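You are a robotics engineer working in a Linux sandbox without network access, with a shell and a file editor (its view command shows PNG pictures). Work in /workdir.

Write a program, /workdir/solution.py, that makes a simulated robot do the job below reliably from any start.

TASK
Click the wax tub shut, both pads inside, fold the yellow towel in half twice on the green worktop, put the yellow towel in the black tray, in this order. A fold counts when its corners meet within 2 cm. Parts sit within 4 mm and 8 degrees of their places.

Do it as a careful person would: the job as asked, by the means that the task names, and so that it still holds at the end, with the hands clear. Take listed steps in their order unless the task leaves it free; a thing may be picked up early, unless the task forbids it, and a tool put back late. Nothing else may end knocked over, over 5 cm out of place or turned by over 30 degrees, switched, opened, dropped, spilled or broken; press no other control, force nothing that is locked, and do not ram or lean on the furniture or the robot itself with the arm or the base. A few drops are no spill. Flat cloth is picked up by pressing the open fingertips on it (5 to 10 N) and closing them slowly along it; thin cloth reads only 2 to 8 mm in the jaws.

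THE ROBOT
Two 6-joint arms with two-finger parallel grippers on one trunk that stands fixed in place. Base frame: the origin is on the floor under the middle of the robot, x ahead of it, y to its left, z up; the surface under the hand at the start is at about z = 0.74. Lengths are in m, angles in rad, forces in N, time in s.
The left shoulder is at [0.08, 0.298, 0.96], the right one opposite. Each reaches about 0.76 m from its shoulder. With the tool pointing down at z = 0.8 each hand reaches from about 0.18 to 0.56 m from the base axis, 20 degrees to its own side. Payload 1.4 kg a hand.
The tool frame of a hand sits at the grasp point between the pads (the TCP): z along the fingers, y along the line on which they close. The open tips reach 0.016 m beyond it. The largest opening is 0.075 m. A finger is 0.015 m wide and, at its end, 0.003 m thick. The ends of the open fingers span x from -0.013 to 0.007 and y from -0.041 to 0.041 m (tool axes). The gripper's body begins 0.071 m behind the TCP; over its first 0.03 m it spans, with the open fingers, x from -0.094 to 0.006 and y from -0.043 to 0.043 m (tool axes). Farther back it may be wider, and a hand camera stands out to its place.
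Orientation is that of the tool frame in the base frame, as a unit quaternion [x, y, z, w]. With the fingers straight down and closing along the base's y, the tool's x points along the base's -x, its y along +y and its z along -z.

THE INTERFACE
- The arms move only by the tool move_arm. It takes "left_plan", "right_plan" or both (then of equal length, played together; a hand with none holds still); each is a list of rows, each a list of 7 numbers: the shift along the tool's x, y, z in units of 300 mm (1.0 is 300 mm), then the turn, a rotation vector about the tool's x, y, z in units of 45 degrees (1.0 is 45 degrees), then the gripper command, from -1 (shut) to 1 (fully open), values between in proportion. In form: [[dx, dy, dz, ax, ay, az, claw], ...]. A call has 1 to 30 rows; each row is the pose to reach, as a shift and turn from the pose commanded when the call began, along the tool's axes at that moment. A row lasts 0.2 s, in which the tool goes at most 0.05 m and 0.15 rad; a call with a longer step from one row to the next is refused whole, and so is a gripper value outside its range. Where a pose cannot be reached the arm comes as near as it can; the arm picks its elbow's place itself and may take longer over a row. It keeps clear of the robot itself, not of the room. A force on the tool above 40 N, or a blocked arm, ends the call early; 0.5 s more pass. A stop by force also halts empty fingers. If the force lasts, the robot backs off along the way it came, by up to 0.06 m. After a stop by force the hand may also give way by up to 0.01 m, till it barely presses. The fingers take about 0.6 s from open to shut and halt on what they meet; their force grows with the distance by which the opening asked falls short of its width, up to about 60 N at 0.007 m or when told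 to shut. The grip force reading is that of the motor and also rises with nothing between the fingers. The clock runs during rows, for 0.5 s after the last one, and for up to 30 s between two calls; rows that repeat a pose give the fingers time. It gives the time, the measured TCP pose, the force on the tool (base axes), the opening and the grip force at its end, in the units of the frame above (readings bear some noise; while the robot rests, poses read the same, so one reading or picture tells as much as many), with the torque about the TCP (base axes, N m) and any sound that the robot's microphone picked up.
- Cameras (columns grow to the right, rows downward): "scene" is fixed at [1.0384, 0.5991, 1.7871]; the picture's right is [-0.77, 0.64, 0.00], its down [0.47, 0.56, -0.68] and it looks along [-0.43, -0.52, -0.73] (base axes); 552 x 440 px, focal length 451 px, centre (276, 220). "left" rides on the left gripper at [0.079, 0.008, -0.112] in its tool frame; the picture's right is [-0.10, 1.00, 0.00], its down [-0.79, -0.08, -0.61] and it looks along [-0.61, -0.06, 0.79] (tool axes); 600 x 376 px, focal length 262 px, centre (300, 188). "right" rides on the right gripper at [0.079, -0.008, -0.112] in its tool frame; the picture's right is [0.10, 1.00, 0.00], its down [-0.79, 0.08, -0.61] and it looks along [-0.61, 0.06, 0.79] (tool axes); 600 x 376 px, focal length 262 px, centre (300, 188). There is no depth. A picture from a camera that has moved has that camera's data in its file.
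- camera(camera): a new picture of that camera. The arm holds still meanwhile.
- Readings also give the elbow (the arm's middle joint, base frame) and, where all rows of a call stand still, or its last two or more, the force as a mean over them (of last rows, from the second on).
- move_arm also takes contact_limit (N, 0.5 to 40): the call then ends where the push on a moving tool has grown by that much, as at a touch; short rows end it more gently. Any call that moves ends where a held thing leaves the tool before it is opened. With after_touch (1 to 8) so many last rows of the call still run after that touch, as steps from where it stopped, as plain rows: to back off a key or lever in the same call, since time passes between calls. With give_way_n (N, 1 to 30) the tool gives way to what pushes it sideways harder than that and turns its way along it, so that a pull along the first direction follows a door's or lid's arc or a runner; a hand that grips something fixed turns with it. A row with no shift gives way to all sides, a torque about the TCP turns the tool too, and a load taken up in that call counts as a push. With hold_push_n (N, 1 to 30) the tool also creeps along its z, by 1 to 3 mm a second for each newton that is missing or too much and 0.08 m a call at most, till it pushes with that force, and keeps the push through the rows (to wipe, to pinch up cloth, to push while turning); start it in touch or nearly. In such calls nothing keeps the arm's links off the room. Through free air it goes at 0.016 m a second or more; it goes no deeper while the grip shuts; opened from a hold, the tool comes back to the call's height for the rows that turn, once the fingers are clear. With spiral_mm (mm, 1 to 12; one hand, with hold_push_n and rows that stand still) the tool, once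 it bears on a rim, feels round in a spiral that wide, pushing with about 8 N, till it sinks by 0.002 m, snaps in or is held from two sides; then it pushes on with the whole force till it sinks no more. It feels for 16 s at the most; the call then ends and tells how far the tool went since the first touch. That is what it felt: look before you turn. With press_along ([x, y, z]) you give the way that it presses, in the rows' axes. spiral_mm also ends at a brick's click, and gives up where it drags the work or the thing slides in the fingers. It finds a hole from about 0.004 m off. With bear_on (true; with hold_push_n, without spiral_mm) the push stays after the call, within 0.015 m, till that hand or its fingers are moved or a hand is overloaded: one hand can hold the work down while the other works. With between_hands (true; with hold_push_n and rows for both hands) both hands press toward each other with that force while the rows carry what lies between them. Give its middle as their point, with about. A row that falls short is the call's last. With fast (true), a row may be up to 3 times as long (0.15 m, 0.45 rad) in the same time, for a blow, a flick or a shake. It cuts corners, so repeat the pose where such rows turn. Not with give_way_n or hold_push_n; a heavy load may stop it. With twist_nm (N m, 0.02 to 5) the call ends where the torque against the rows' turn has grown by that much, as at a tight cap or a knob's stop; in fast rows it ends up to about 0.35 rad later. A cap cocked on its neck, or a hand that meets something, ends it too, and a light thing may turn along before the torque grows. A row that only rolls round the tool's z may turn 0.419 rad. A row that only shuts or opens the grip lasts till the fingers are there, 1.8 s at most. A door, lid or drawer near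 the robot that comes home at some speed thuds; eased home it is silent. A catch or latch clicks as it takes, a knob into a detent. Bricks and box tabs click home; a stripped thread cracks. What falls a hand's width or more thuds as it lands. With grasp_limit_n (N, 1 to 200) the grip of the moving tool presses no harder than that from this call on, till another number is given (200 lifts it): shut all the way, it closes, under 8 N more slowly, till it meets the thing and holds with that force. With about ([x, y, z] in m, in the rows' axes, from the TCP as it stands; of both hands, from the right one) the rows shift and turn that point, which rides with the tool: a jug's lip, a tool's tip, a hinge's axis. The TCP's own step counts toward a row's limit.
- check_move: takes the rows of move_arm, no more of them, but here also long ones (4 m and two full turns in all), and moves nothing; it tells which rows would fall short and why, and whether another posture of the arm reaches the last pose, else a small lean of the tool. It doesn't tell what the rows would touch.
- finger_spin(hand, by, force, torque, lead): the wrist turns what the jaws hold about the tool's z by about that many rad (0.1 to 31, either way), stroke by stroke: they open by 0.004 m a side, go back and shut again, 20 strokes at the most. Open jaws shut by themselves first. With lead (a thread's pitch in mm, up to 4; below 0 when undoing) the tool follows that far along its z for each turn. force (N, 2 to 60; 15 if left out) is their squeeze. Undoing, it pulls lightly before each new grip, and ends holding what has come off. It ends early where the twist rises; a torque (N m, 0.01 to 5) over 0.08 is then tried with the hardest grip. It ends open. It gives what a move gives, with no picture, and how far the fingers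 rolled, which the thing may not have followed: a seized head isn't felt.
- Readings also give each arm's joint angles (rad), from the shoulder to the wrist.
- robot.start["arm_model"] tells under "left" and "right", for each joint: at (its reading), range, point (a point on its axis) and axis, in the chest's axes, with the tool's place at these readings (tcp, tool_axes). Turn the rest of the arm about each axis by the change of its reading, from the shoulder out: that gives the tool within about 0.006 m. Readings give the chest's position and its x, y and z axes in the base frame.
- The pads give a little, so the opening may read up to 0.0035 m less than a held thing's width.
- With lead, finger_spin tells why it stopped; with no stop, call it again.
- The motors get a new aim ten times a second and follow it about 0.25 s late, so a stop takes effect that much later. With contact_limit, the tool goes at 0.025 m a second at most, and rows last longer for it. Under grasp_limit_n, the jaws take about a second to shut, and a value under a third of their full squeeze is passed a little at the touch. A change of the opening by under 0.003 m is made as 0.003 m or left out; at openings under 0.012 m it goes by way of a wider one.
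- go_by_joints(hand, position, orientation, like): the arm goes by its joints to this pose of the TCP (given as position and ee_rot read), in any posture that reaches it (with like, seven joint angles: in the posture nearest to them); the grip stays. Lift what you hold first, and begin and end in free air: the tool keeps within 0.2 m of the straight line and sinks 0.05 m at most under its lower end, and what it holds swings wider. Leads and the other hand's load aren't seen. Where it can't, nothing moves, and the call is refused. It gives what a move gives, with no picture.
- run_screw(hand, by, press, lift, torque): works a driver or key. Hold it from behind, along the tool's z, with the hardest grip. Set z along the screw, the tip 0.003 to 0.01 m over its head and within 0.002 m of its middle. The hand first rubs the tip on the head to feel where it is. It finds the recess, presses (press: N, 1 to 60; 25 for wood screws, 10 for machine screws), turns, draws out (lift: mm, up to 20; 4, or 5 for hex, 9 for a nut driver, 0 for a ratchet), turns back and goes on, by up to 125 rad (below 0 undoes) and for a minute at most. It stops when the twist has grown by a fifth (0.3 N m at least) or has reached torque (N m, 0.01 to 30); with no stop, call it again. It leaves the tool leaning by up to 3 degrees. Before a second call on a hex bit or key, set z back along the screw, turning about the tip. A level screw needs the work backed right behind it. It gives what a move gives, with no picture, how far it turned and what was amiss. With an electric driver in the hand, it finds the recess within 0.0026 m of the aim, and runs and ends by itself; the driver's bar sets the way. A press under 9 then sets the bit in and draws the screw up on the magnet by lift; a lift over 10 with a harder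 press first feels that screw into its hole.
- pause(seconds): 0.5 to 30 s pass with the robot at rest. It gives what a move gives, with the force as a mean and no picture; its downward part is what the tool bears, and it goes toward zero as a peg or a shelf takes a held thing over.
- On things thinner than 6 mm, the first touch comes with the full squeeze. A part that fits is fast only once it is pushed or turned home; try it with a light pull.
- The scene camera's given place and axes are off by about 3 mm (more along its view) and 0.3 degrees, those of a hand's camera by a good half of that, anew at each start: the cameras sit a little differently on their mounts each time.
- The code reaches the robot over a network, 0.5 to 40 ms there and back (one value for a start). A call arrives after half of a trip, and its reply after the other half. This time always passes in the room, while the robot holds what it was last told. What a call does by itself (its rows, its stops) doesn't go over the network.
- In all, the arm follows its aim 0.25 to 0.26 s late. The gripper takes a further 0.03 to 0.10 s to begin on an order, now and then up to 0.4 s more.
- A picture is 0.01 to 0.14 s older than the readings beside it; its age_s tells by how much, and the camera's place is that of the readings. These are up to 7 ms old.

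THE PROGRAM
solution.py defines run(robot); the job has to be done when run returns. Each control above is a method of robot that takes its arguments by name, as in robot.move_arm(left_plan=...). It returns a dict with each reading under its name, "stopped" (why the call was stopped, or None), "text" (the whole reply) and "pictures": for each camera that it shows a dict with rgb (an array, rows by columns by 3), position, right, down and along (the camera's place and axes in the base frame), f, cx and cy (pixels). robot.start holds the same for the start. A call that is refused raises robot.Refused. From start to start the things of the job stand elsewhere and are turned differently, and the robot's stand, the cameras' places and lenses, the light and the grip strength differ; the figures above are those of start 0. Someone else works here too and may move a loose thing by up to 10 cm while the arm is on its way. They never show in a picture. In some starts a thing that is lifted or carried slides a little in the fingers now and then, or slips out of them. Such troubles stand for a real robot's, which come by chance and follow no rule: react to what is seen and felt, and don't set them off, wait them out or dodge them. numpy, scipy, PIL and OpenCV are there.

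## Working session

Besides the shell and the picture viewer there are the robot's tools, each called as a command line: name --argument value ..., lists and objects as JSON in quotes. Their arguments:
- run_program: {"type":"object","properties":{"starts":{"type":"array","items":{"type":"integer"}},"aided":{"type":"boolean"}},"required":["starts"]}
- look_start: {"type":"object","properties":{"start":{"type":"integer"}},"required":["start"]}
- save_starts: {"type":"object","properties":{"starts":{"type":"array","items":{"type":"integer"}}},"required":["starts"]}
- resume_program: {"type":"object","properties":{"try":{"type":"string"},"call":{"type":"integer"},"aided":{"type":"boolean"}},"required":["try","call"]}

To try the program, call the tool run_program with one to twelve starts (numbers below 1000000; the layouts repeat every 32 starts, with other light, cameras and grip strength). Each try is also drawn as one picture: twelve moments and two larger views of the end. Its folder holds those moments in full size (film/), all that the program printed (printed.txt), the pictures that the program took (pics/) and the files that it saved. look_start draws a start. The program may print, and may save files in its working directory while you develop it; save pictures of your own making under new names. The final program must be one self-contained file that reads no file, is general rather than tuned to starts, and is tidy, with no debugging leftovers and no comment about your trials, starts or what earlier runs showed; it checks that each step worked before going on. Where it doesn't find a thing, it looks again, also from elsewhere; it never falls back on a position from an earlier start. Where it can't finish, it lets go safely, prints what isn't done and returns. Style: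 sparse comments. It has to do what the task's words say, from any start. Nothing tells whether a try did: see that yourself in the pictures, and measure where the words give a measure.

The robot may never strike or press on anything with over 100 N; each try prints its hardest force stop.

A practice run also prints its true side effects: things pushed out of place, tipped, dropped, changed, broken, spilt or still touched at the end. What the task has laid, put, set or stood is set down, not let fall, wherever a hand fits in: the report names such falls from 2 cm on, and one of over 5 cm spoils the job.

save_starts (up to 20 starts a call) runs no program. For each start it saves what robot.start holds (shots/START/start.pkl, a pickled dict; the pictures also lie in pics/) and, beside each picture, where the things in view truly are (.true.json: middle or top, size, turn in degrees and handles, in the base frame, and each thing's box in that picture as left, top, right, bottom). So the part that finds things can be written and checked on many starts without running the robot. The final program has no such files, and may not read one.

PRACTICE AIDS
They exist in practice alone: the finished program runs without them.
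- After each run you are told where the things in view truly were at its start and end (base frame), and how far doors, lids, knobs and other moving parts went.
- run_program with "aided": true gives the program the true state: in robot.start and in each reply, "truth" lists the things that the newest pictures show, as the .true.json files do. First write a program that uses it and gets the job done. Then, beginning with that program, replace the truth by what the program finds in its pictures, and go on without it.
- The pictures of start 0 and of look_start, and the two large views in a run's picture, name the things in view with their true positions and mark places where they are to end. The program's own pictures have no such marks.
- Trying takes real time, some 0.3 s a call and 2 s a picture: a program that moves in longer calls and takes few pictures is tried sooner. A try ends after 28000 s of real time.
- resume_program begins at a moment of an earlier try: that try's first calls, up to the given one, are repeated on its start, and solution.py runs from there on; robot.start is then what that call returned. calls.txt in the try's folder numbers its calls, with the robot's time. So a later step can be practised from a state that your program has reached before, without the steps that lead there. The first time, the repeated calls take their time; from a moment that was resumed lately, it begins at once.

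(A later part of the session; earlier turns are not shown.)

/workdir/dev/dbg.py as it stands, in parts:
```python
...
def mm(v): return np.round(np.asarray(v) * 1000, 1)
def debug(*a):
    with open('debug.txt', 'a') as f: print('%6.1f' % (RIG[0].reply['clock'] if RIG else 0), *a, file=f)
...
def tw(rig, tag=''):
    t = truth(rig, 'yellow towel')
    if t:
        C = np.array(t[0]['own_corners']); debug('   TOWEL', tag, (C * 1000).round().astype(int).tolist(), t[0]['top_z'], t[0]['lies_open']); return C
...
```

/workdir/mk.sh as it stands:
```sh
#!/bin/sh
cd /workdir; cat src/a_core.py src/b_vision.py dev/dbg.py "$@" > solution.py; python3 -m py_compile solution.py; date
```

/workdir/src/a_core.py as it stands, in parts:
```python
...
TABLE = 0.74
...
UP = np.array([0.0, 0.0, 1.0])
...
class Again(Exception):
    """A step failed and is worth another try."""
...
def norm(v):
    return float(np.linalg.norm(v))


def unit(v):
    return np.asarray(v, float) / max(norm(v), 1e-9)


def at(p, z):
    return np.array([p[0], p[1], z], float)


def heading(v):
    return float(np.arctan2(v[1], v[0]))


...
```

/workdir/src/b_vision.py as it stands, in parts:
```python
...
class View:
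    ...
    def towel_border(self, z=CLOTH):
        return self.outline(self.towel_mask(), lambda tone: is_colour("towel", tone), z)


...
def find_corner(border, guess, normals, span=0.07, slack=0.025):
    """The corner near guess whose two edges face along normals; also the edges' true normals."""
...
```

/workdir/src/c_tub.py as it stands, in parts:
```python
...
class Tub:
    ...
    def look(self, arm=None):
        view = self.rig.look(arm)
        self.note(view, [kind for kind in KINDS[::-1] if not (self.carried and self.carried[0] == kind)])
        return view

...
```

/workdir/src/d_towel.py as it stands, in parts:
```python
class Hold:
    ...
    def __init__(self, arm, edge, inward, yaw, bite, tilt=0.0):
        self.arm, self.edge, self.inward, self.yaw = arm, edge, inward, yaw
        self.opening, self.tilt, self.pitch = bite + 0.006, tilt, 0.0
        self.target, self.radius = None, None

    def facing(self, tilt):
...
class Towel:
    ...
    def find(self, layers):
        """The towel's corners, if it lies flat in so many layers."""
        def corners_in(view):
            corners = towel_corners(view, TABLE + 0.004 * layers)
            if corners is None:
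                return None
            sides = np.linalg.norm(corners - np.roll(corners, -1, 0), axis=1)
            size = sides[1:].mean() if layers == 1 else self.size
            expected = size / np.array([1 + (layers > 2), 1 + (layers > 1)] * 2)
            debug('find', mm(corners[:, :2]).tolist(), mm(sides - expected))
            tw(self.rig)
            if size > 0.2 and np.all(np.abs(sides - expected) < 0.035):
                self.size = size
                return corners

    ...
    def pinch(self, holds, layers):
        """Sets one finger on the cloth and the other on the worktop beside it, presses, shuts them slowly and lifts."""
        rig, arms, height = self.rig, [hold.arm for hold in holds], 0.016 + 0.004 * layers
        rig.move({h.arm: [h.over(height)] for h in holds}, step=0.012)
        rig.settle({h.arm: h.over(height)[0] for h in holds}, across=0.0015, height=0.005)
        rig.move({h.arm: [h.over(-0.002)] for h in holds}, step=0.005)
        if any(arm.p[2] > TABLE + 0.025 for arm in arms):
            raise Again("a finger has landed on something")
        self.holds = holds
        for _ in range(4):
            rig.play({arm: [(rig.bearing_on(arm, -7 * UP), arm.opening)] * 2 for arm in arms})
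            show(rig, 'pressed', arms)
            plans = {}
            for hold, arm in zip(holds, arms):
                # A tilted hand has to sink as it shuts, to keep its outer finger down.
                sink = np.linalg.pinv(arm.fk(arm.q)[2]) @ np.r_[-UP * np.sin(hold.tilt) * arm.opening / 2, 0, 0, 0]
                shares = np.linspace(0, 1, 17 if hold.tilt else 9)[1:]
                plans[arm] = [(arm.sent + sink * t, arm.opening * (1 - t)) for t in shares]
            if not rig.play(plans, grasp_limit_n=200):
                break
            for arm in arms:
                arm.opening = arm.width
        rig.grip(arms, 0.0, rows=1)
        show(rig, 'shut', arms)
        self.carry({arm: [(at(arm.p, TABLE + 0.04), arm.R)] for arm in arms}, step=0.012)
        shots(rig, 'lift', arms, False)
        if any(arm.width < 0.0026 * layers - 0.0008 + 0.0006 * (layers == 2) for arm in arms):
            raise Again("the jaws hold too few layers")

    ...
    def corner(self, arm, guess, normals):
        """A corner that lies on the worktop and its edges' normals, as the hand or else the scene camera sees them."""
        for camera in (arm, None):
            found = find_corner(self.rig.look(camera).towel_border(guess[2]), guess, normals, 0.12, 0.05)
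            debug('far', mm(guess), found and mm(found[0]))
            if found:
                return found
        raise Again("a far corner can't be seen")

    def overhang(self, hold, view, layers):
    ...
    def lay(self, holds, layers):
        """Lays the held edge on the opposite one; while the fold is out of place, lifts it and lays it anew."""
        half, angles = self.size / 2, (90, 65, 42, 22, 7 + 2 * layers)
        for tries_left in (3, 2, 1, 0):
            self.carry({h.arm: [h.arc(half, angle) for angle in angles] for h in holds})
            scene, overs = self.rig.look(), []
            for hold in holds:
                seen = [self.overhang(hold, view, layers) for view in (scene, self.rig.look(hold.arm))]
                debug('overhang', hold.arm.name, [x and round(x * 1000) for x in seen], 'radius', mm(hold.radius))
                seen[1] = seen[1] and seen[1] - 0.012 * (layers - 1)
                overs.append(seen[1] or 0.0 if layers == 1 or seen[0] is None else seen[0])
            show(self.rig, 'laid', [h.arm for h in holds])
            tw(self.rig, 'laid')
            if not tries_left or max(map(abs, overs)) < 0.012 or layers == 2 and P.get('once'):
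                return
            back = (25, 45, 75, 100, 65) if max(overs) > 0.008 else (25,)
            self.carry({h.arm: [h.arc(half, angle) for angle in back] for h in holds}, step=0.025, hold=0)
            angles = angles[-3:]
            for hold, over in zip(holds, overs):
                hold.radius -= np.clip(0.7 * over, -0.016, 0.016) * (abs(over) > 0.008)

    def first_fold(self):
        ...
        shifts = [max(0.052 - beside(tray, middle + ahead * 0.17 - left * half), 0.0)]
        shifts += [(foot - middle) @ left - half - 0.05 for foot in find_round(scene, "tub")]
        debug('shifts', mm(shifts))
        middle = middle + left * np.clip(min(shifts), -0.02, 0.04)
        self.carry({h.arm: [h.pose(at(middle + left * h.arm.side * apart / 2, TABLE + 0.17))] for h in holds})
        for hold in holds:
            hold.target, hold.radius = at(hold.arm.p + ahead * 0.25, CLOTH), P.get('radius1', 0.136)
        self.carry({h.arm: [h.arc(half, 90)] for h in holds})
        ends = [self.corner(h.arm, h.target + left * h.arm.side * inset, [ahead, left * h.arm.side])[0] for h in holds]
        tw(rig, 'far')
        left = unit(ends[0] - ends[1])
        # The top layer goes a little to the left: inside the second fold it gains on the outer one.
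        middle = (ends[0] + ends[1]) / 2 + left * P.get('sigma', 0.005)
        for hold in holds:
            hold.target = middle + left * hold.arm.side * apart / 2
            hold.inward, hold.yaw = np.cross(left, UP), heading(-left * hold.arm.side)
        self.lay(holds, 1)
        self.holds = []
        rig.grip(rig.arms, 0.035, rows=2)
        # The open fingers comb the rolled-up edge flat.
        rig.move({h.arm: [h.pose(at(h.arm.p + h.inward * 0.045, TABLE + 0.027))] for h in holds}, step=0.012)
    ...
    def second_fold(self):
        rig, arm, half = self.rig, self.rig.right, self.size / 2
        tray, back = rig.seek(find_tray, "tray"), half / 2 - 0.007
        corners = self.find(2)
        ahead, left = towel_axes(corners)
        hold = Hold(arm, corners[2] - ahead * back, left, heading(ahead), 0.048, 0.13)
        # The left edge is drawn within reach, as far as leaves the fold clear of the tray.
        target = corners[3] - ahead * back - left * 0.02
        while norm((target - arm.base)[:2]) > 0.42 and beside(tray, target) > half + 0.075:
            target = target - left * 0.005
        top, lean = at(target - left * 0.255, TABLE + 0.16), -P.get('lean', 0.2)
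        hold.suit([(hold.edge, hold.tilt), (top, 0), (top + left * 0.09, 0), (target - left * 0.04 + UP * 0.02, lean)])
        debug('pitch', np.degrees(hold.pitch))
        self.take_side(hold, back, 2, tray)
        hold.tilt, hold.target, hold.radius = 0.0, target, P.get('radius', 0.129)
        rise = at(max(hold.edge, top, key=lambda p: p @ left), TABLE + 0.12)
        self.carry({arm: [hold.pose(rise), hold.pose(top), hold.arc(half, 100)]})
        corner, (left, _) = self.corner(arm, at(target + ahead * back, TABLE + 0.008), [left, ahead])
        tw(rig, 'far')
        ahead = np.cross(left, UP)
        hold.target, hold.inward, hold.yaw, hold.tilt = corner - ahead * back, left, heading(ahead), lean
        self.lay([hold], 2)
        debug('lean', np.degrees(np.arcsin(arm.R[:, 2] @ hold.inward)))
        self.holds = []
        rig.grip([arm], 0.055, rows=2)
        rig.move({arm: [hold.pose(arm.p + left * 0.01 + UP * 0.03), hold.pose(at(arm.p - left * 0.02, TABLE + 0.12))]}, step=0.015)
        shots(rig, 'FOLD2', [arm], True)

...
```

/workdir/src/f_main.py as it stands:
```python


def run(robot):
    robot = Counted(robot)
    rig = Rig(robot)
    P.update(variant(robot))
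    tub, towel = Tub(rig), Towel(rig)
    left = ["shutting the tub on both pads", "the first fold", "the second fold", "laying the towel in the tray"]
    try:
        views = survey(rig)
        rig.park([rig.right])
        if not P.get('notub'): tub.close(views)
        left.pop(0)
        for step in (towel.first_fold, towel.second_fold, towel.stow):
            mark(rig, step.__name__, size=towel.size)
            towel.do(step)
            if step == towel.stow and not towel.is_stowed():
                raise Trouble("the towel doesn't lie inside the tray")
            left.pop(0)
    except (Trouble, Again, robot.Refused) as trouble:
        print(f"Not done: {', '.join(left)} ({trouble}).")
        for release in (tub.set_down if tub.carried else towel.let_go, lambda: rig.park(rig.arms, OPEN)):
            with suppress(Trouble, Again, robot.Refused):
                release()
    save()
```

View /workdir/dev/v.png

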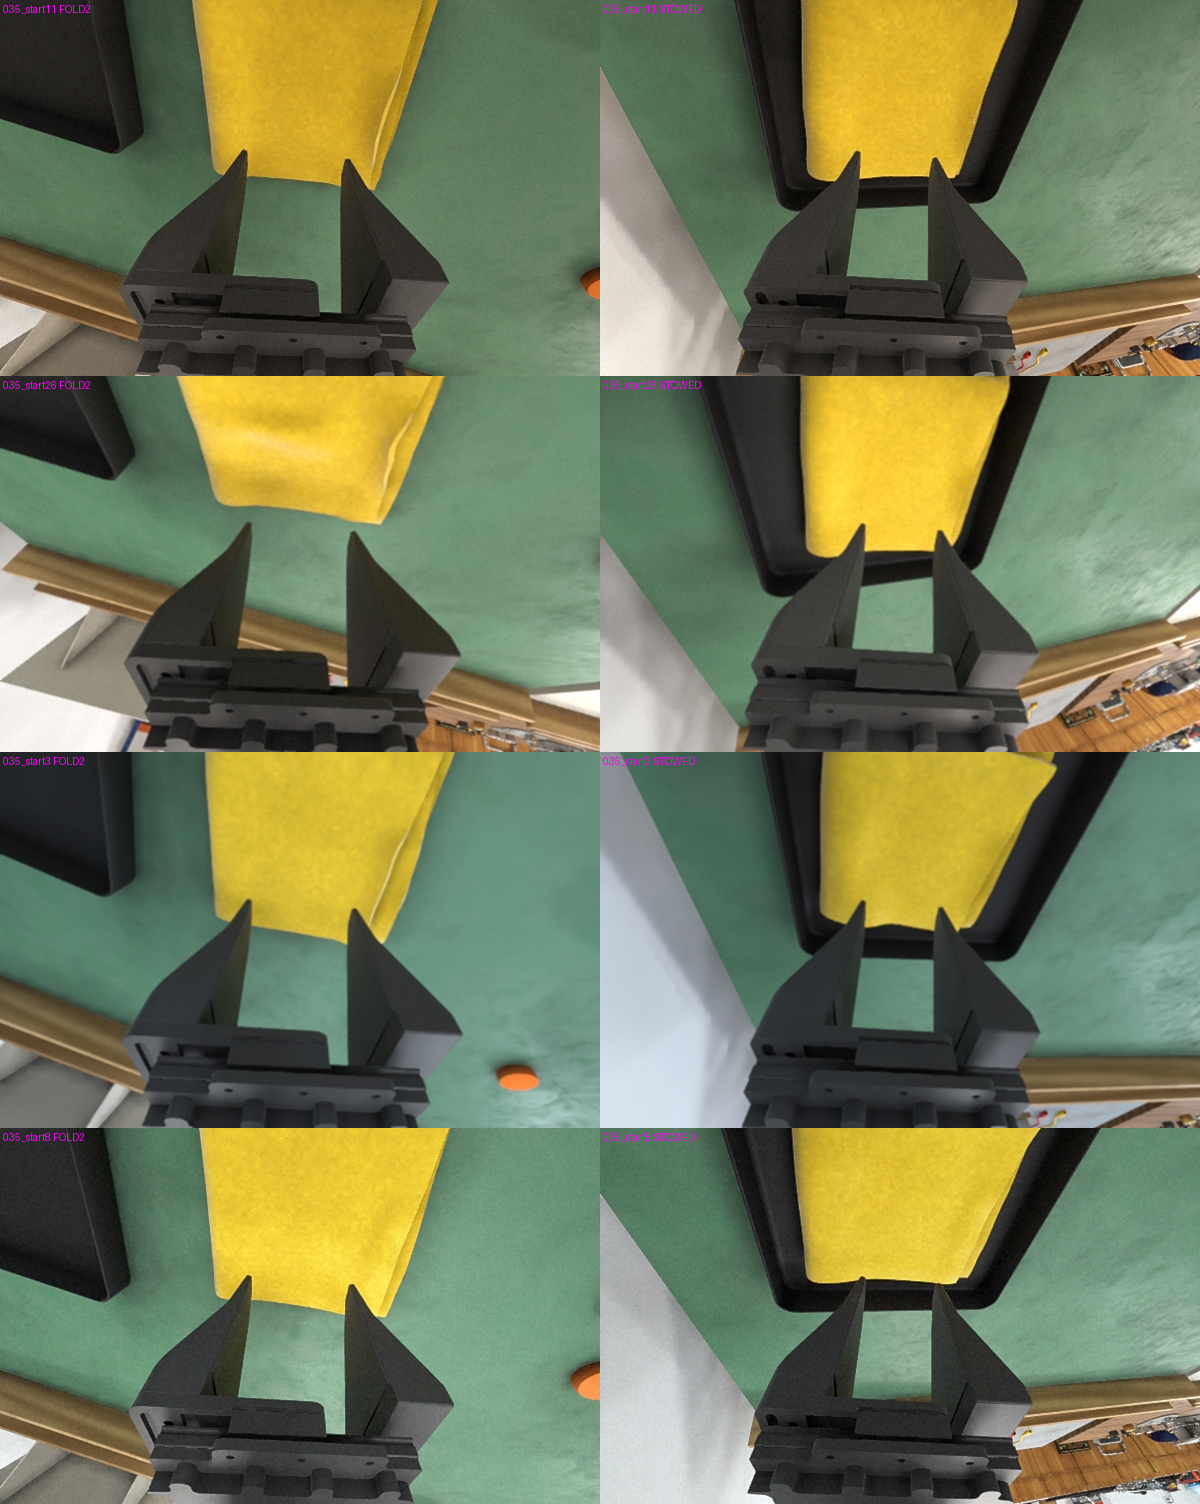

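```bash
cd /workdir && sed -n '/MARK second_fold/,/MARK stow/p' runs/034_start23/debug.txt | cut -c1-200; sed -n '/MARK second_fold/,/MARK stow/p' runs/035_start3/debug.txt | cut -c1-200; head -30 runs/035_start3/debug.txt | cut -c1-200
```

```text
  56.0 MARK second_fold 51
  60.1 find [[306.9, 5.2], [379.0, -351.6], [556.9, -305.8], [485.9, 43.9]] [-0.2  1.6 -7.4  1. ]
  60.1    TOWEL  [[470, 42, 755], [548, -300, 755], [551, -306, 745], [480, 44, 744]] 0.758 0.52
  60.1 pitch 0.0
  60.1 room 53.6
  62.8 approach right [ 474.5 -322.5  748. ] [ 466.7 -325.1  748. ]
  64.2 approach right [ 466.7 -325.1  748. ] [ 467.9 -325.9  748. ]
  69.2 pressed | r tip [ 460.8 -306.2  739.8] F [0.7 1.1 7.5] w 54.3 g 0
  78.9 shut | r tip [ 451.2 -297.1  741.2] F [0.6 0.  4. ] w 7.5 g 38
  80.5 lift | r tip [ 449.  -296.9  777. ] F [-0.8  0.  -1.6] w 7.5 g 37
  80.5    TOWEL lift [[475, 27, 755], [526, -316, 787], [523, -320, 774], [484, 29, 744]] 0.803 0.47
  83.7 far [511.7 -83.6 748. ] [513.5 -87.9 748. ]
  83.7    TOWEL far [[505, -90, 755], [546, -303, 870], [547, -307, 860], [513, -87, 744]] 0.884 0.31
  87.1 overhang right [-5, 9] radius 122.0
  87.1 laid | r tip [ 445.  -168.   762.2] F [0.5 0.4 0.9] w 7.4 g 37
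  87.1    TOWEL laid [[505, -90, 755], [524, -160, 790], [528, -167, 776], [513, -87, 744]] 0.792 0.27
  87.1 lean -10.472027336739266
  91.0 FOLD2 | r tip [ 450.  -187.1  858.7] F [-1.   0.1 -1.6] w 55.1 g 0
  91.0    TOWEL FOLD2 [[506, -90, 749], [511, -91, 753], [521, -110, 762], [513, -87, 744]] 0.772 0.27
  91.0 MARK stow 75
   0.0 VARIANT {'notub': 1, 'once': 1, 'radius': 0.122, 'tilt4': 0.1}
   9.0 calibrated [22, 15] [array([ 0.5,  0. ,  1.2,  1.8,  2. , -0.7]), array([ 0.5,  0.1,  0.5,  3. ,  1.6, -2.2])]
  13.5 MARK first_fold 13
  16.2 find [[263.7, -7.9], [343.8, -345.2], [699.2, -278.3], [627.2, 73.0]] [-17.5  -2.6  -5.6   8.2]
  16.2    TOWEL  [[281, -3, 744], [348, -340, 743], [699, -273, 745], [627, 75, 744]] 0.757 0.98
  20.4 approach left [267.  -22.5 744. ] [283.5 -17.5 744. ]
  20.4 approach right [ 340.6 -330.6  744. ] [ 345.1 -329.1  744. ]
  21.9 approach left [283.5 -17.5 744. ] [282.3 -18.9 744. ]
  21.9 approach right [ 345.1 -329.1  744. ] [ 344.8 -329.1  744. ]
  28.3 pressed | l tip [292.  -14.3 744.1] F [ 1.  -2.3  9.5] w 36.0 g 0 | r tip [ 350.9 -326.6  739.2] F [-0.4 -0.4  8.9] w 36.0 g 0
  36.6 shut | l tip [299.  -12.  744.9] F [0.8 0.1 4.5] w 4.6 g 18 | r tip [ 357.3 -326.5  740.6] F [-1.   0.8  2.5] w 3.9 g 9
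  38.2 lift | l tip [298.8 -11.6 777.1] F [ 0.3 -0.4 -1.9] w 4.6 g 17 | r tip [ 358.2 -326.5  780.3] F [-0.1  0.1 -2.6] w 3.9 g 9
  38.2    TOWEL lift [[299, -3, 786], [359, -336, 780], [683, -281, 745], [619, 72, 744]] 0.792 0.95
  38.2 shifts [ 0.4 87.9]
  42.2 far [476.7  40.5 744. ] [480.1  42.  744. ]
  42.2 far [ 550.1 -300.6  744. ] [ 551.  -309.1  744. ]
  42.2    TOWEL far [[301, -4, 883], [366, -336, 873], [551, -306, 745], [479, 44, 744]] 0.885 0.6
  45.5 overhang left [10, 6] radius 136.0
  45.5 overhang right [16, 12] radius 136.0
  45.5 laid | l tip [434.   21.2 761. ] F [-4.3  4.1  2.2] w 4.6 g 17 | r tip [ 495.8 -294.9  759.4] F [-3.4 -0.5  0.2] w 3.8 g 8
  45.5    TOWEL laid [[433, 29, 771], [496, -305, 760], [551, -306, 745], [479, 44, 744]] 0.772 0.52
  51.5 overhang left [9, 3] radius 136.0
  51.5 overhang right [10, 8] radius 127.5
  51.5 laid | l tip [434.9  21.7 760.7] F [-4.5  2.6  0.7] w 4.6 g 17 | r tip [ 492.5 -295.8  758.2] F [-2.6  0.   0.7] w 3.8 g 9
  51.5    TOWEL laid [[434, 29, 771], [493, -306, 759], [551, -306, 745], [480, 43, 744]] 0.771 0.52
  56.0 FOLD1 | l tip [439.   23.3 839.3] F [ 0.1 -0.4 -1.8] w 35.5 g 0 | r tip [ 496.2 -294.7  842.2] F [3.8 0.5 0.2] w 35.4 g 0
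  56.0    TOWEL FOLD1 [[470, 42, 755], [548, -300, 755], [551, -306, 745], [480, 44, 744]] 0.758 0.52
  56.0 MARK second_fold 51
  60.1 find [[306.9, 5.2], [379.0, -351.6], [556.9, -305.8], [485.9, 43.9]] [-0.2  1.6 -7.4  1. ]
  60.1    TOWEL  [[470, 42, 755], [548, -300, 755], [551, -306, 745], [480, 44, 744]] 0.758 0.52
```

```bash
cd /workdir && sed -n '/MARK second_fold/,/MARK stow/p' runs/034_start23/debug.txt | cut -c1-200 | head -0; grep -n "" runs/034_start23/debug.txt | sed -n 18,45p | cut -c1-190; python3 dev/tags.py 034_start23,035_start3,034_start17 laid:right,FOLD2:right,FOLD2:scene 420 3
```

```text
18:  38.4 far [473.5 179.2 909.4] [475.5 195.5 744. ]
19:  38.4 far [ 541.3 -135.6  908.8] [ 552.7 -156.7  744. ]
20:  38.4    TOWEL far [[301, 148, 884], [371, -183, 880], [553, -158, 745], [476, 191, 744]] 0.886 0.6
21:  41.9 overhang left -5.2 radius 140.0 far [478.9 181.2 744.5] fold [301.5 142.4 747. ] skew 1.7
22:  41.9 overhang right 10.4 radius 140.0 far [ 546.1 -132.9  744.5] fold [ 376.3 -170.1  747. ] skew -2.1
23:  41.9 laid | l tip [438.3 173.  758.9] F [-4.6  1.5  2.2] w 2.7 g 53 | r tip [ 509.4 -142.5  758.4] F [-5.7 -1.5  0.1] w 3.4 g 53
24:  41.9    TOWEL laid [[440, 177, 767], [513, -156, 763], [551, -159, 745], [476, 191, 744]] 0.772 0.52
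25:  47.7 overhang left -3.5 radius 143.7 far [479.1 181.3 744.5] fold [302.6 142.6 747. ] skew 0.2
26:  47.7 overhang right 11.8 radius 132.7 far [ 546.7 -132.8  744.5] fold [ 377.6 -169.8  747. ] skew 2.2
27:  47.7 laid | l tip [442.9 172.7 761. ] F [-4.5  1.3  0.7] w 2.7 g 53 | r tip [ 500.3 -141.9  758.5] F [-5.7 -1.9  0.2] w 3.4 g 53
28:  47.7    TOWEL laid [[444, 176, 769], [505, -154, 764], [551, -159, 746], [477, 192, 743]] 0.777 0.52
29:  53.5 overhang left -9.6 radius 146.1 far [478.7 181.2 744.5] fold [299.2 141.9 747. ] skew 3.8
30:  53.5 overhang right 11.2 radius 124.5 far [ 546.3 -132.8  744.5] fold [ 376.9 -169.9  747. ] skew 1.7
31:  53.5 laid | l tip [444.9 173.6 761.2] F [-3.7 -0.2  1.1] w 2.7 g 53 | r tip [ 490.6 -146.   756.8] F [-4.2 -1.5  0.4] w 3.4 g 53
32:  53.5    TOWEL laid [[446, 177, 769], [495, -159, 762], [552, -159, 746], [477, 192, 744]] 0.771 0.52
33:  59.8 overhang left -11.1 radius 152.9 far [477.6 180.9 744.5] fold [297.3 141.5 747. ] skew 8.2
34:  59.8 overhang right 9.9 radius 116.6 far [ 546.1 -132.9  744.5] fold [ 376.1 -170.1  747. ] skew 1.2
35:  59.8 laid | l tip [451.3 174.6 761.5] F [-3.9  1.3  0.2] w 2.7 g 54 | r tip [ 484.2 -145.9  755.9] F [-4.1 -2.5  0.6] w 3.4 g 53
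36:  59.8    TOWEL laid [[453, 178, 770], [488, -159, 761], [552, -159, 745], [476, 191, 744]] 0.771 0.52
37:  66.2 overhang left -11.1 radius 160.6 far [478.1 181.1 744.5] fold [297.8 141.6 747. ] skew 2.9
38:  66.2 overhang right 9.6 radius 109.6 far [ 546.  -132.9  744.5] fold [ 375.8 -170.2  747. ] skew 1.5
39:  66.2 laid | l tip [457.1 176.7 763.9] F [-4.5  1.2  1. ] w 2.7 g 53 | r tip [ 476.4 -147.4  754.2] F [-5.2 -1.3  1.7] w 3.4 g 53
40:  66.2    TOWEL laid [[458, 180, 772], [480, -160, 759], [552, -159, 745], [476, 191, 744]] 0.774 0.51
41:  67.5 open | l tip [457.  176.7 763.5] F [-0.8 -0.2  0. ] w 35.3 g 0 | r tip [ 477.  -147.1  754.3] F [-0.7 -0.1  0.4] w 35.0 g 0
42:  67.5    TOWEL open [[472, 184, 770], [475, -156, 784], [552, -159, 745], [476, 191, 744]] 0.784 0.51
43:  70.5 FOLD1 | l tip [458.9 180.2 838.5] F [ 4.4 -1.2 -0.6] w 35.3 g 0 | r tip [ 482.5 -146.2  839.4] F [4.  0.4 0.1] w 35.0 g 0
44:  70.5    TOWEL FOLD1 [[481, 187, 749], [546, -152, 756], [552, -159, 745], [476, 191, 744]] 0.759 0.51
45:  70.5 MARK folded 62
```

View /workdir/dev/v.png

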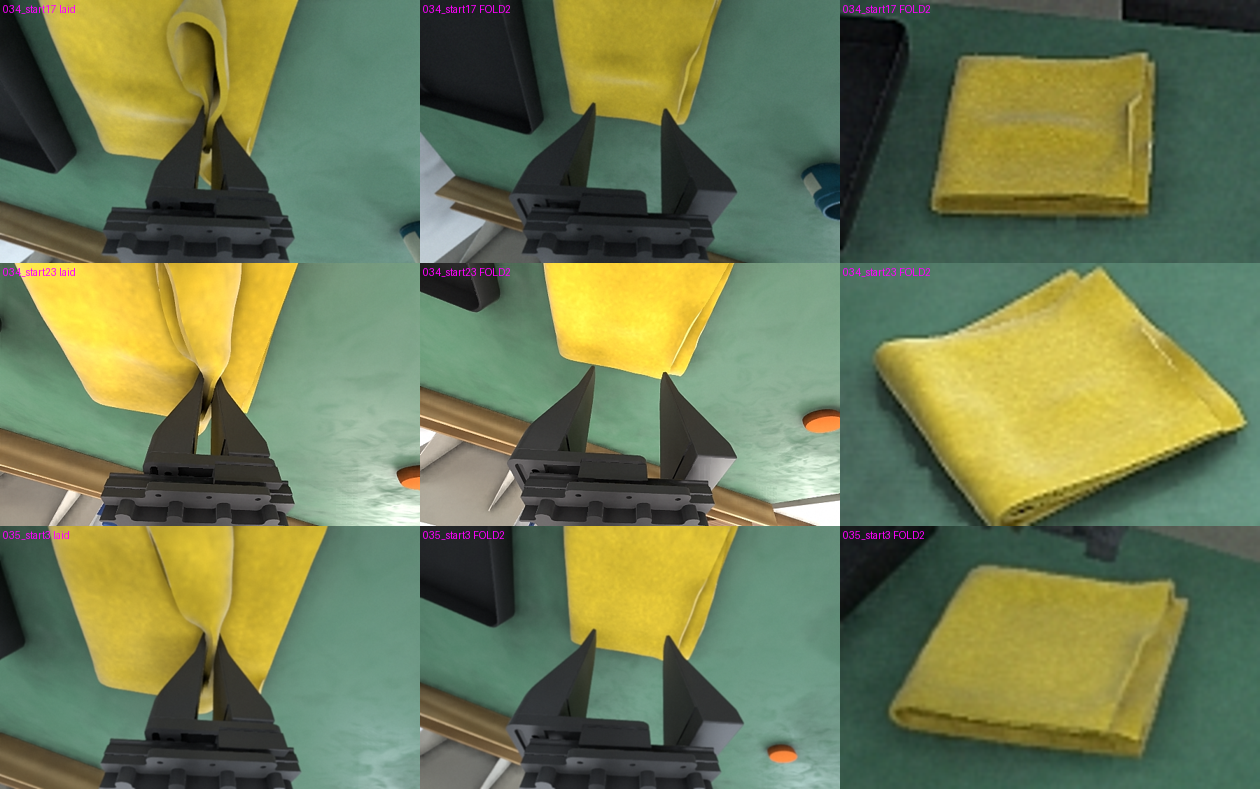

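```bash
cd /workdir && sed -n '46,70p' runs/034_start23/debug.txt | cut -c1-170; cat > dev/f2s.py <<'E'
import sys,glob,re
import numpy as np
# fold 2 in the towel's own axes: grip point relative to corners
for d in sorted(sum([glob.glob('/workdir/runs/%s_*'%a) for a in sys.argv[1].split(',')],[])):
    t=open(d+'/debug.txt').read(); i=t.rfind('TOWEL FOLD1'); j=t.rfind('TOWEL FOLD2')
    if j<0: continue
    g=lambda tag,s:[np.array(eval(m),float) for m in re.findall(r'TOWEL %s (\[\[.*\]\])'%tag,s)]
    s=t[i:t.find('\n',j)]
    F1=g('FOLD1',s)[0]; pre=g('',s)[-1]; F2=g('FOLD2',s)[0]; far=g('far',s)[-1]; laid=g('laid',s)[-1]
    left=(pre[3]-pre[2])*[1,1,0]; left/=np.linalg.norm(left); ah=np.cross(left,[0,0,1]); M=np.array([ah,left])
    num=lambda x:np.array([float(v) for v in x.split()])
    tip=lambda tag:num(re.findall(tag+r' \| r tip \[(.*?)\]',s)[-1])
    est=num(re.findall(r'far \[.*?\] \[(.*?)\]',s)[-1])
    print(d.split('/')[-1].ljust(12),'yaw %3.0f'%np.degrees(np.arctan2(ah[1],ah[0])),'press-C',(M@(tip('pressed')-pre[2])).round(),'shut',(M@(tip('shut')-pre[2])).round(),'Derr',(M@(est-far[3])).round(),'Dmove',(M@(F2[3]-far[3])).round(),'laid-D',(M@(tip('laid')-laid[3])).round(),'=> B',(M@(F2[1]-F2[3])).round(),'C',(M@(F2[2]-F2[3])).round())
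E
python3 dev/f2s.py 034,035
```

```text
  74.5 find [[294.2, 158.1], [379.0, -195.3], [559.3, -156.4], [482.1, 193.1]]
  74.5    TOWEL  [[481, 187, 749], [546, -152, 756], [552, -159, 745], [476, 191, 744]] 0.759 0.51
  74.5 pitch 8.0
  77.7 approach right [ 479.4 -174.9  748. ] [ 470.7 -176.6  748. ]
  79.1 approach right [ 470.7 -176.6  748. ] [ 470.5 -176.3  748. ]
  84.3 pressed | r tip [ 463.9 -155.8  740.6] F [ 2.3  0.5 11. ] w 54.0 g 0
  84.3    TOWEL pressed [[481, 187, 749], [546, -152, 756], [552, -159, 745], [476, 191, 744]] 0.759 0.52
 100.8 shut | r tip [ 461.  -145.9  746.7] F [-3.2 -0.2  4.9] w 8.0 g 24
 102.2 lift | r tip [ 459.1 -145.7  776.1] F [-0.8  0.2 -2.2] w 8.0 g 24
 102.2    TOWEL lift [[484, 175, 748], [532, -166, 784], [531, -169, 770], [478, 179, 743]] 0.799 0.47
 106.1 far [515.8  47.  748. ] (array([0.5338, 0.0448, 0.748 ]), [array([-0.2703,  0.9628,  0.    ]), array([0.9879, 0.1551, 0.    ])])
 106.1    TOWEL far [[524, 39, 748], [552, -180, 888], [557, -180, 874], [518, 43, 744]] 0.898 0.31
 109.7 overhang right 19.0 radius 140.0 far [454.   25.4 749. ] fold [ 499.8 -137.7  757. ] skew -4.7
 109.7 laid | r tip [462.2 -14.4 763.4] F [-0.3  0.3  1.9] w 7.6 g 22
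 109.7    TOWEL laid [[524, 39, 748], [536, -22, 797], [542, -25, 787], [518, 43, 743]] 0.797 0.26
 109.7 lean -9.000558846231069
 111.1 open | r tip [462.1 -14.4 762.5] F [-3.3 -2.8 -0.1] w 54.7 g 0
 111.1    TOWEL open [[524, 39, 748], [531, 47, 764], [542, 29, 762], [518, 43, 743]] 0.785 0.27
 113.5 FOLD2 | r tip [467.  -32.5 855.8] F [-0.3  0.2 -2. ] w 54.7 g 0
 113.5    TOWEL FOLD2 [[524, 39, 748], [533, 48, 748], [542, 28, 757], [518, 43, 744]] 0.772 0.27
 113.5 MARK folded2 87
 116.5 find [[345.3, 12.7], [407.7, -161.2], [583.0, -135.2], [534.0, 53.6]]
 116.5    TOWEL  [[524, 39, 748], [533, 48, 748], [542, 28, 757], [518, 43, 744]] 0.772 0.27
 119.9 approach right [ 497.9 -161.3  756. ] [ 494.3 -147.6  756. ]
 121.3 approach right [ 494.3 -147.6  756. ] [ 495.4 -147.2  756. ]Traceback (most recent call last):
  File "/workdir/dev/f2s.py", line 13, in <module>
    est=num(re.findall(r'far \[.*?\] \[(.*?)\]',s)[-1])
            ~~~~~~~~~~~~~~~~~~~~~~~~~~~~~~~~~~~~~~^^^^
IndexError: list index out of range
```

```bash
cd /workdir && python3 - <<'E'
s=open('dev/f2s.py').read()
s=s.replace("""    est=num(re.findall(r'far \\[.*?\\] \\[(.*?)\\]',s)[-1])
""","""    m=re.findall(r'far \\[.*?\\] \\[(.*?)\\]',s)
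    est=num(m[-1]) if m else 1000*np.array(eval(re.findall(r'far \\[.*?\\] \\(array\\((.*?)\\)',s)[-1]))
""")
open('dev/f2s.py','w').write(s)
E
python3 dev/f2s.py 034,035
```

```text
034_start0   yaw   5 press-C [-80.  20.] shut [-83.  27.] Derr [-3.  5.] Dmove [0. 0.] laid-D [-87. -30.] => B [-1.  7.] C [-8. -0.]
034_start10  yaw   4 press-C [-79.  21.] shut [-83.  32.] Derr [2. 0.] Dmove [0. 0.] laid-D [-84. -38.] => B [1. 8.] C [-6. -5.]
034_start13  yaw  -1 press-C [-86.  22.] shut [-86.  33.] Derr [-1.  4.] Dmove [1. 0.] laid-D [-86. -27.] => B [ 6. 21.] C [ 3. 14.]
034_start15  yaw   9 press-C [-82.  21.] shut [-84.  29.] Derr [5. 3.] Dmove [0. 1.] laid-D [-81. -46.] => B [8. 7.] C [ 4. -1.]
034_start17  yaw   5 press-C [-90.  21.] shut [-95.  29.] Derr [-3. -7.] Dmove [0. 0.] laid-D [-87. -46.] => B [-5. -1.] C [ -1. -15.]
034_start2   yaw   6 press-C [-80.  19.] shut [-84.  30.] Derr [-4.  0.] Dmove [0. 0.] laid-D [-87. -36.] => B [-4. 13.] C [-10.   4.]
034_start23  yaw  12 press-C [-85.  22.] shut [-86.  32.] Derr [16. -2.] Dmove [0. 0.] laid-D [-67. -44.] => B [16.  2.] C [ 20. -20.]
034_start27  yaw  13 press-C [-80.  23.] shut [-82.  31.] Derr [4. 9.] Dmove [ 1. -0.] laid-D [-79. -31.] => B [ 4. 26.] C [ 5. 17.]
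034_start28  yaw  15 press-C [-88.  23.] shut [-93.  31.] Derr [-2.  3.] Dmove [0. 0.] laid-D [-90. -34.] => B [-5.  5.] C [-4. -6.]
034_start6   yaw   8 press-C [-82.  20.] shut [-82.  27.] Derr [3. 5.] Dmove [0. 0.] laid-D [-83. -42.] => B [6. 9.] C [4. 6.]
034_start7   yaw   9 press-C [-88.  24.] shut [-88.  30.] Derr [-1.  2.] Dmove [0. 0.] laid-D [-86. -38.] => B [-6. 27.] C [-15. -66.]
035_start11  yaw   9 press-C [-83.  18.] shut [-87.  27.] Derr [-4. -0.] Dmove [0. 0.] laid-D [-88. -47.] => B [-7.  0.] C [-8. -8.]
035_start13  yaw  -2 press-C [-89.  23.] shut [-87.  32.] Derr [-7.  7.] Dmove [0. 0.] laid-D [-90. -55.] => B [-1.  3.] C [-3. -7.]
035_start26  yaw   8 press-C [-80.  21.] shut [-80.  29.] Derr [1. 6.] Dmove [0. 0.] laid-D [-83. -45.] => B [3. 1.] C [-8. -9.]
035_start27  yaw  15 press-C [-81.  23.] shut [-82.  31.] Derr [0. 6.] Dmove [-1.  0.] laid-D [-85. -55.] => B [-6.  6.] C [-4. -3.]
035_start3   yaw  11 press-C [-88.  18.] shut [-96.  29.] Derr [ 0. -1.] Dmove [0. 0.] laid-D [-83. -66.] => B [-3. -4.] C [  3. -24.]
035_start5   yaw   8 press-C [-90.  22.] shut [-90.  28.] Derr [-5.  4.] Dmove [0. 0.] laid-D [-89. -59.] => B [ -1. -20.] C [ -2. -34.]
035_start7   yaw   9 press-C [-84.  25.] shut [-85.  33.] Derr [-2.  4.] Dmove [0. 0.] laid-D [-85. -58.] => B [-3.  4.] C [-4. -6.]
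035_start8   yaw   6 press-C [-86.  21.] shut [-87.  30.] Derr [1. 2.] Dmove [0. 0.] laid-D [-80. -54.] => B [-3. 10.] C [0. 0.]
```

```bash
cd /workdir && python3 dev/f2s.py 034,035 | python3 -c "
import sys,re,numpy as np
R=[]
for l in sys.stdin:
    v=[[float(x) for x in m.split()] for m in re.findall(r'\[(.*?)\]',l)]
    if v[6][1]>-60: R.append(np.array(v))
R=np.array(R)
for name,y in (('B',R[:,5,0]),('C',R[:,6,0])):
    X=np.c_[R[:,0,0],R[:,1,0]-R[:,0,0],R[:,4,0],np.ones(len(R))]
    c=np.linalg.lstsq(X,y,rcond=None)[0]; print(name,c.round(2),(y-X@c).std(),y.std())
"
```

```text
B [ 0.    0.78  0.8  69.22] 3.310951498752109 5.761997681702989
C [-0.82  0.21  1.18 29.67] 2.7523739638622877 6.851376359877726
```

```bash
cd /workdir && cat > dev/f1s.py <<'E'
import sys,glob,re
import numpy as np
num=lambda x:np.array([float(v) for v in x.split()])
R=[]
for d in sorted(sum([glob.glob('/workdir/runs/%s_*'%a) for a in sys.argv[1].split(',')],[])):
    t=open(d+'/debug.txt').read(); j=t.find('TOWEL FOLD1')
    if j<0: continue
    s=t[:t.find('\n',j)]
    g=lambda tag:[np.array(eval(m),float) for m in re.findall(r'TOWEL %s (\[\[.*\]\])'%tag,s)]
    F1=g('FOLD1')[0]; pre=g('')[-1]; far=g('far')[-1]; laid=g('laid')[-1]
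    def ax(P):
        left=(P[3]-P[2])*[1,1,0]; left/=np.linalg.norm(left); return np.array([np.cross(left,[0,0,1]),left])
    M0,M=ax(pre),ax(F1)
    tips=lambda tag:[num(x) for x in re.findall(tag+r' \| l tip \[(.*?)\].*r tip \[(.*?)\]',s)[-1]]
    m=re.findall(r' far \[.*?\] \[(.*?)\]',s)[-2:]
    est=[num(x) for x in m]
    lat=lambda M,a,b:(M@(a-b))[1]
    P=tips('pressed'); S=tips('shut'); L=tips('laid')
    AD,BC=M@(F1[0]-F1[3]),M@(F1[1]-F1[2])
    row=[lat(M0,P[0],pre[0]),lat(M0,P[1],pre[1]),lat(M0,S[0],pre[0]),lat(M0,S[1],pre[1]),lat(M,est[0],far[3]),lat(M,est[1],far[2]),lat(M,L[0],laid[3]),lat(M,L[1],laid[2]),AD[1],BC[1],AD[0],BC[0]]
    R.append(row)
    print(d.split('/')[-1].ljust(13),'press %3.0f %3.0f shut %3.0f %3.0f esterr %3.0f %3.0f laid %3.0f %3.0f => y %3.0f %3.0f x %3.0f %3.0f'%tuple(row),'AB0 %.0f CD %.0f AB1 %.0f'%tuple(np.linalg.norm(v[:2]) for v in (pre[0]-pre[1],F1[2]-F1[3],F1[0]-F1[1])))
R=np.array(R); print(R.mean(0).round(1)); print(R.std(0).round(1))
y=(R[:,8]+R[:,9])/2; X=np.c_[(R[:,0]+R[:,1])/2,(R[:,2]+R[:,3]-R[:,0]-R[:,1])/2,(R[:,6]+R[:,7])/2,np.ones(len(R))]
c=np.linalg.lstsq(X,y,rcond=None)[0]; print(c.round(2),(y-X@c).std(),y.std())
E
python3 dev/f1s.py 034,035
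```

```text
034_start0    press -12  15 shut -11  13 esterr  -1   0 laid -12  27 => y   5  14 x  -8   8 AB0 344 CD 356 AB1 346
034_start10   press -14  12 shut -15  11 esterr  -2  -3 laid -17  23 => y  -1  12 x  -2  10 AB0 343 CD 358 AB1 345
034_start13   press -12  14 shut -11  14 esterr   1  -2 laid -14  26 => y  -2  13 x  -7   6 AB0 343 CD 358 AB1 343
034_start15   press -18  13 shut -17  11 esterr  -3  -2 laid -17  24 => y   1   8 x   0   4 AB0 343 CD 358 AB1 350
034_start17   press -13  13 shut -13  11 esterr  -1   1 laid -12  26 => y  -4  13 x -13  -3 AB0 344 CD 357 AB1 340
034_start2    press -15  11 shut -15  10 esterr  -2  -4 laid -17  23 => y  -2  11 x  -4   9 AB0 344 CD 357 AB1 345
034_start23   press  -9  16 shut  -8  16 esterr   5   1 laid -10  27 => y  -5   8 x   4  -4 AB0 343 CD 358 AB1 345
034_start27   press -10  16 shut  -9  13 esterr   1   0 laid -12  25 => y   5  11 x  -2   2 AB0 343 CD 357 AB1 351
034_start28   press  -6   8 shut  -6   8 esterr   3  -3 laid -12  19 => y  -3  12 x  -5   3 AB0 343 CD 357 AB1 342
034_start6    press -16  13 shut -17  12 esterr   0   0 laid -14  25 => y   3  11 x  -2   6 AB0 343 CD 356 AB1 348
034_start7    press -11  14 shut -11  13 esterr   1   0 laid -11  26 => y  -0   9 x  -5  -4 AB0 343 CD 358 AB1 349
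035_start11   press -18  15 shut -17  15 esterr  -3   3 laid -19  29 => y  -1  14 x  -6   3 AB0 343 CD 358 AB1 344
035_start13   press -12  14 shut -12  14 esterr   1  -2 laid -14  22 => y  -2   7 x  -9   4 AB0 343 CD 357 AB1 348
035_start26   press  -9  14 shut  -9  14 esterr   2   1 laid -12  26 => y   1  14 x  -5   9 AB0 343 CD 358 AB1 345
035_start27   press -11  15 shut -10  15 esterr   2   1 laid -11  28 => y   1  14 x  -5   3 AB0 343 CD 358 AB1 345
035_start3    press -13  13 shut -12  11 esterr  -2  -3 laid -12  22 => y   0   6 x -10  -2 AB0 344 CD 357 AB1 351
035_start5    press  -7  12 shut  -7  13 esterr   2  -1 laid -12  24 => y   4  11 x -18   3 AB0 344 CD 359 AB1 352
035_start7    press -14  12 shut -14  11 esterr   2  -1 laid -13  27 => y   1  17 x  -7  -2 AB0 343 CD 358 AB1 342
035_start8    press -16  16 shut -16  16 esterr  -0   2 laid -16  28 => y  -2   8 x  -3  -3 AB0 342 CD 358 AB1 348
[-12.4  13.5 -12.1  12.6   0.3  -0.6 -13.5  25.2  -0.1  11.3  -5.6   2.7]
[3.3 1.9 3.4 2.1 2.1 1.9 2.5 2.6 2.7 2.7 4.7 4.5]
[-0.09 -1.6   0.42  2.78] 1.854828748776901 2.115041978589897
```

```bash
cd /workdir && cp src/d_towel.py dev/d_towel_v3.py && python3 - <<'E'
s=open('src/d_towel.py').read()
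def rep(a,b):
    global s
    assert s.count(a)==1,(a,s.count(a))
    s=s.replace(a,b)
rep('''        """A corner that lies on the worktop and its edges' normals, as the hand or else the scene camera sees them."""
        for camera in (arm, None):
            found = find_corner(self.rig.look(camera).towel_border(guess[2]), guess, normals, 0.12, 0.05)
            debug('far', mm(guess), found and mm(found[0]))
            if found:
                return found
        raise Again("a far corner can't be seen")
''','''        """Sightings of a corner that lies on the worktop, with its edges' normals: the hand's, then the scene camera's."""
        seen = [find_corner(self.rig.look(camera).towel_border(guess[2]), guess, normals, 0.12, 0.05) for camera in (arm, None)]
        debug('far', mm(guess), *[mm(found[0]) if found else '[0 0 0]' for found in seen])
        if not any(seen):
            raise Again("a far corner can't be seen")
        return [found for found in seen if found]
''')
rep('''[ahead, left * h.arm.side])[0] for h in holds]''','''[ahead, left * h.arm.side])[0][0] for h in holds]''')
rep('''        corner, (left, _) = self.corner(arm, at(target + ahead * back, TABLE + 0.008), [left, ahead])
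        tw(rig, 'far')
        ahead = np.cross(left, UP)
        hold.target, hold.inward, hold.yaw, hold.tilt = corner - ahead * back, left, heading(ahead), lean
''','''        guess = at(target + ahead * back, TABLE + 0.008)
        seen = self.corner(arm, guess, [left, ahead])
        tw(rig, 'far')
        corner = np.median([guess] + [seen[0][0], seen[-1][0]], axis=0)
        left = unit(left + seen[0][1][0] + seen[-1][1][0])
        ahead, back = np.cross(left, UP), back - hold.miss @ ahead + P.get('bias', 0.003)
        hold.target, hold.inward, hold.yaw, hold.tilt = corner - ahead * back, left, heading(ahead), lean
''')
rep('''        self.target, self.radius = None, None
''','''        self.miss, self.target, self.radius = None, None, None
''')
rep('''        self.holds = holds
        for _ in range(4):''','''        self.holds = holds
        for hold in holds:
            hold.miss = hold.arm.p - hold.edge
        for _ in range(4):''')
rep("P.get('radius', 0.129)","P.get('radius', 0.131)")
rep("P.get('sigma', 0.005)","P.get('sigma', 0.007)")
rep('''                seen[1] = seen[1] and seen[1] - 0.012 * (layers - 1)
                overs.append(seen[1] or 0.0 if layers == 1 or seen[0] is None else seen[0])
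''','''                biases = (0.005, 0.001) if layers == 1 else (0.003, 0.01)
                overs.append(np.mean([over - bias for over, bias in zip(seen, biases) if over is not None] or 0.0))
''')
rep("max(map(abs, overs)) < 0.012 or layers == 2 and P.get('once'):","max(map(abs, overs)) < 0.01 + 0.002 * layers:")
rep("np.all(np.abs(sides - expected) < 0.035)","np.all(np.abs(sides - expected - 0.003 * layers) < 0.035)")
open('src/d_towel.py','w').write(s)
E
echo "{'all': {}, 6: dict(draw=1)}" > dev/variants.txt; ./mk.sh src/c_tub.py src/d_towel.py src/e_survey.py src/f_main.py; grep -h "find \[" runs/035*/debug.txt | sed 's/.*\]\] //' | tr '\n' ' '
```

```text
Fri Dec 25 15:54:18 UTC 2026
[-15.7   1.2  -0.4  -0.8] [1.8 5.  0.6 1.1] [ 1.1 11.7  3.1  4.5] [-16.3   2.8  -2.6  -0.2] [-4.2  8.1 -3.2 14.9] [-4.3 31.4  5.1 19. ] [-16.8   1.2  -0.7  -0.6] [ 3.7  4.3  5.8 -0.9] [-4.3 -1.6  6.2 -0.9] [-15.8   1.4  -1.6   0.2] [1.1 5.9 4.6 2.7] [-1.4 29.   7.3 10. ] [-17.5  -2.6  -5.6   8.2] [-0.2  1.6 -7.4  1. ] [-0.6 18.9 11.2 12.9] [-15.9   1.2  -0.9  -0.3] [-0.4  1.1  7.7 -1.6] [ 5.6 -0.9 13.   0.7] [-5.   0.6 -1.1  0.5] [ 3.6  3.4 -1.2  3. ] [ 2.4 -1.4 -2.4  3.1] [ 5.2 23.4  6.8 13.3] [-15.8   1.8  -1.4  -0.4] [ 1.9  6.5 -0.8  5. ] [-5.4 27.6  6.2 12. ] [-5.5 27.2  7.2 15.6] 
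```

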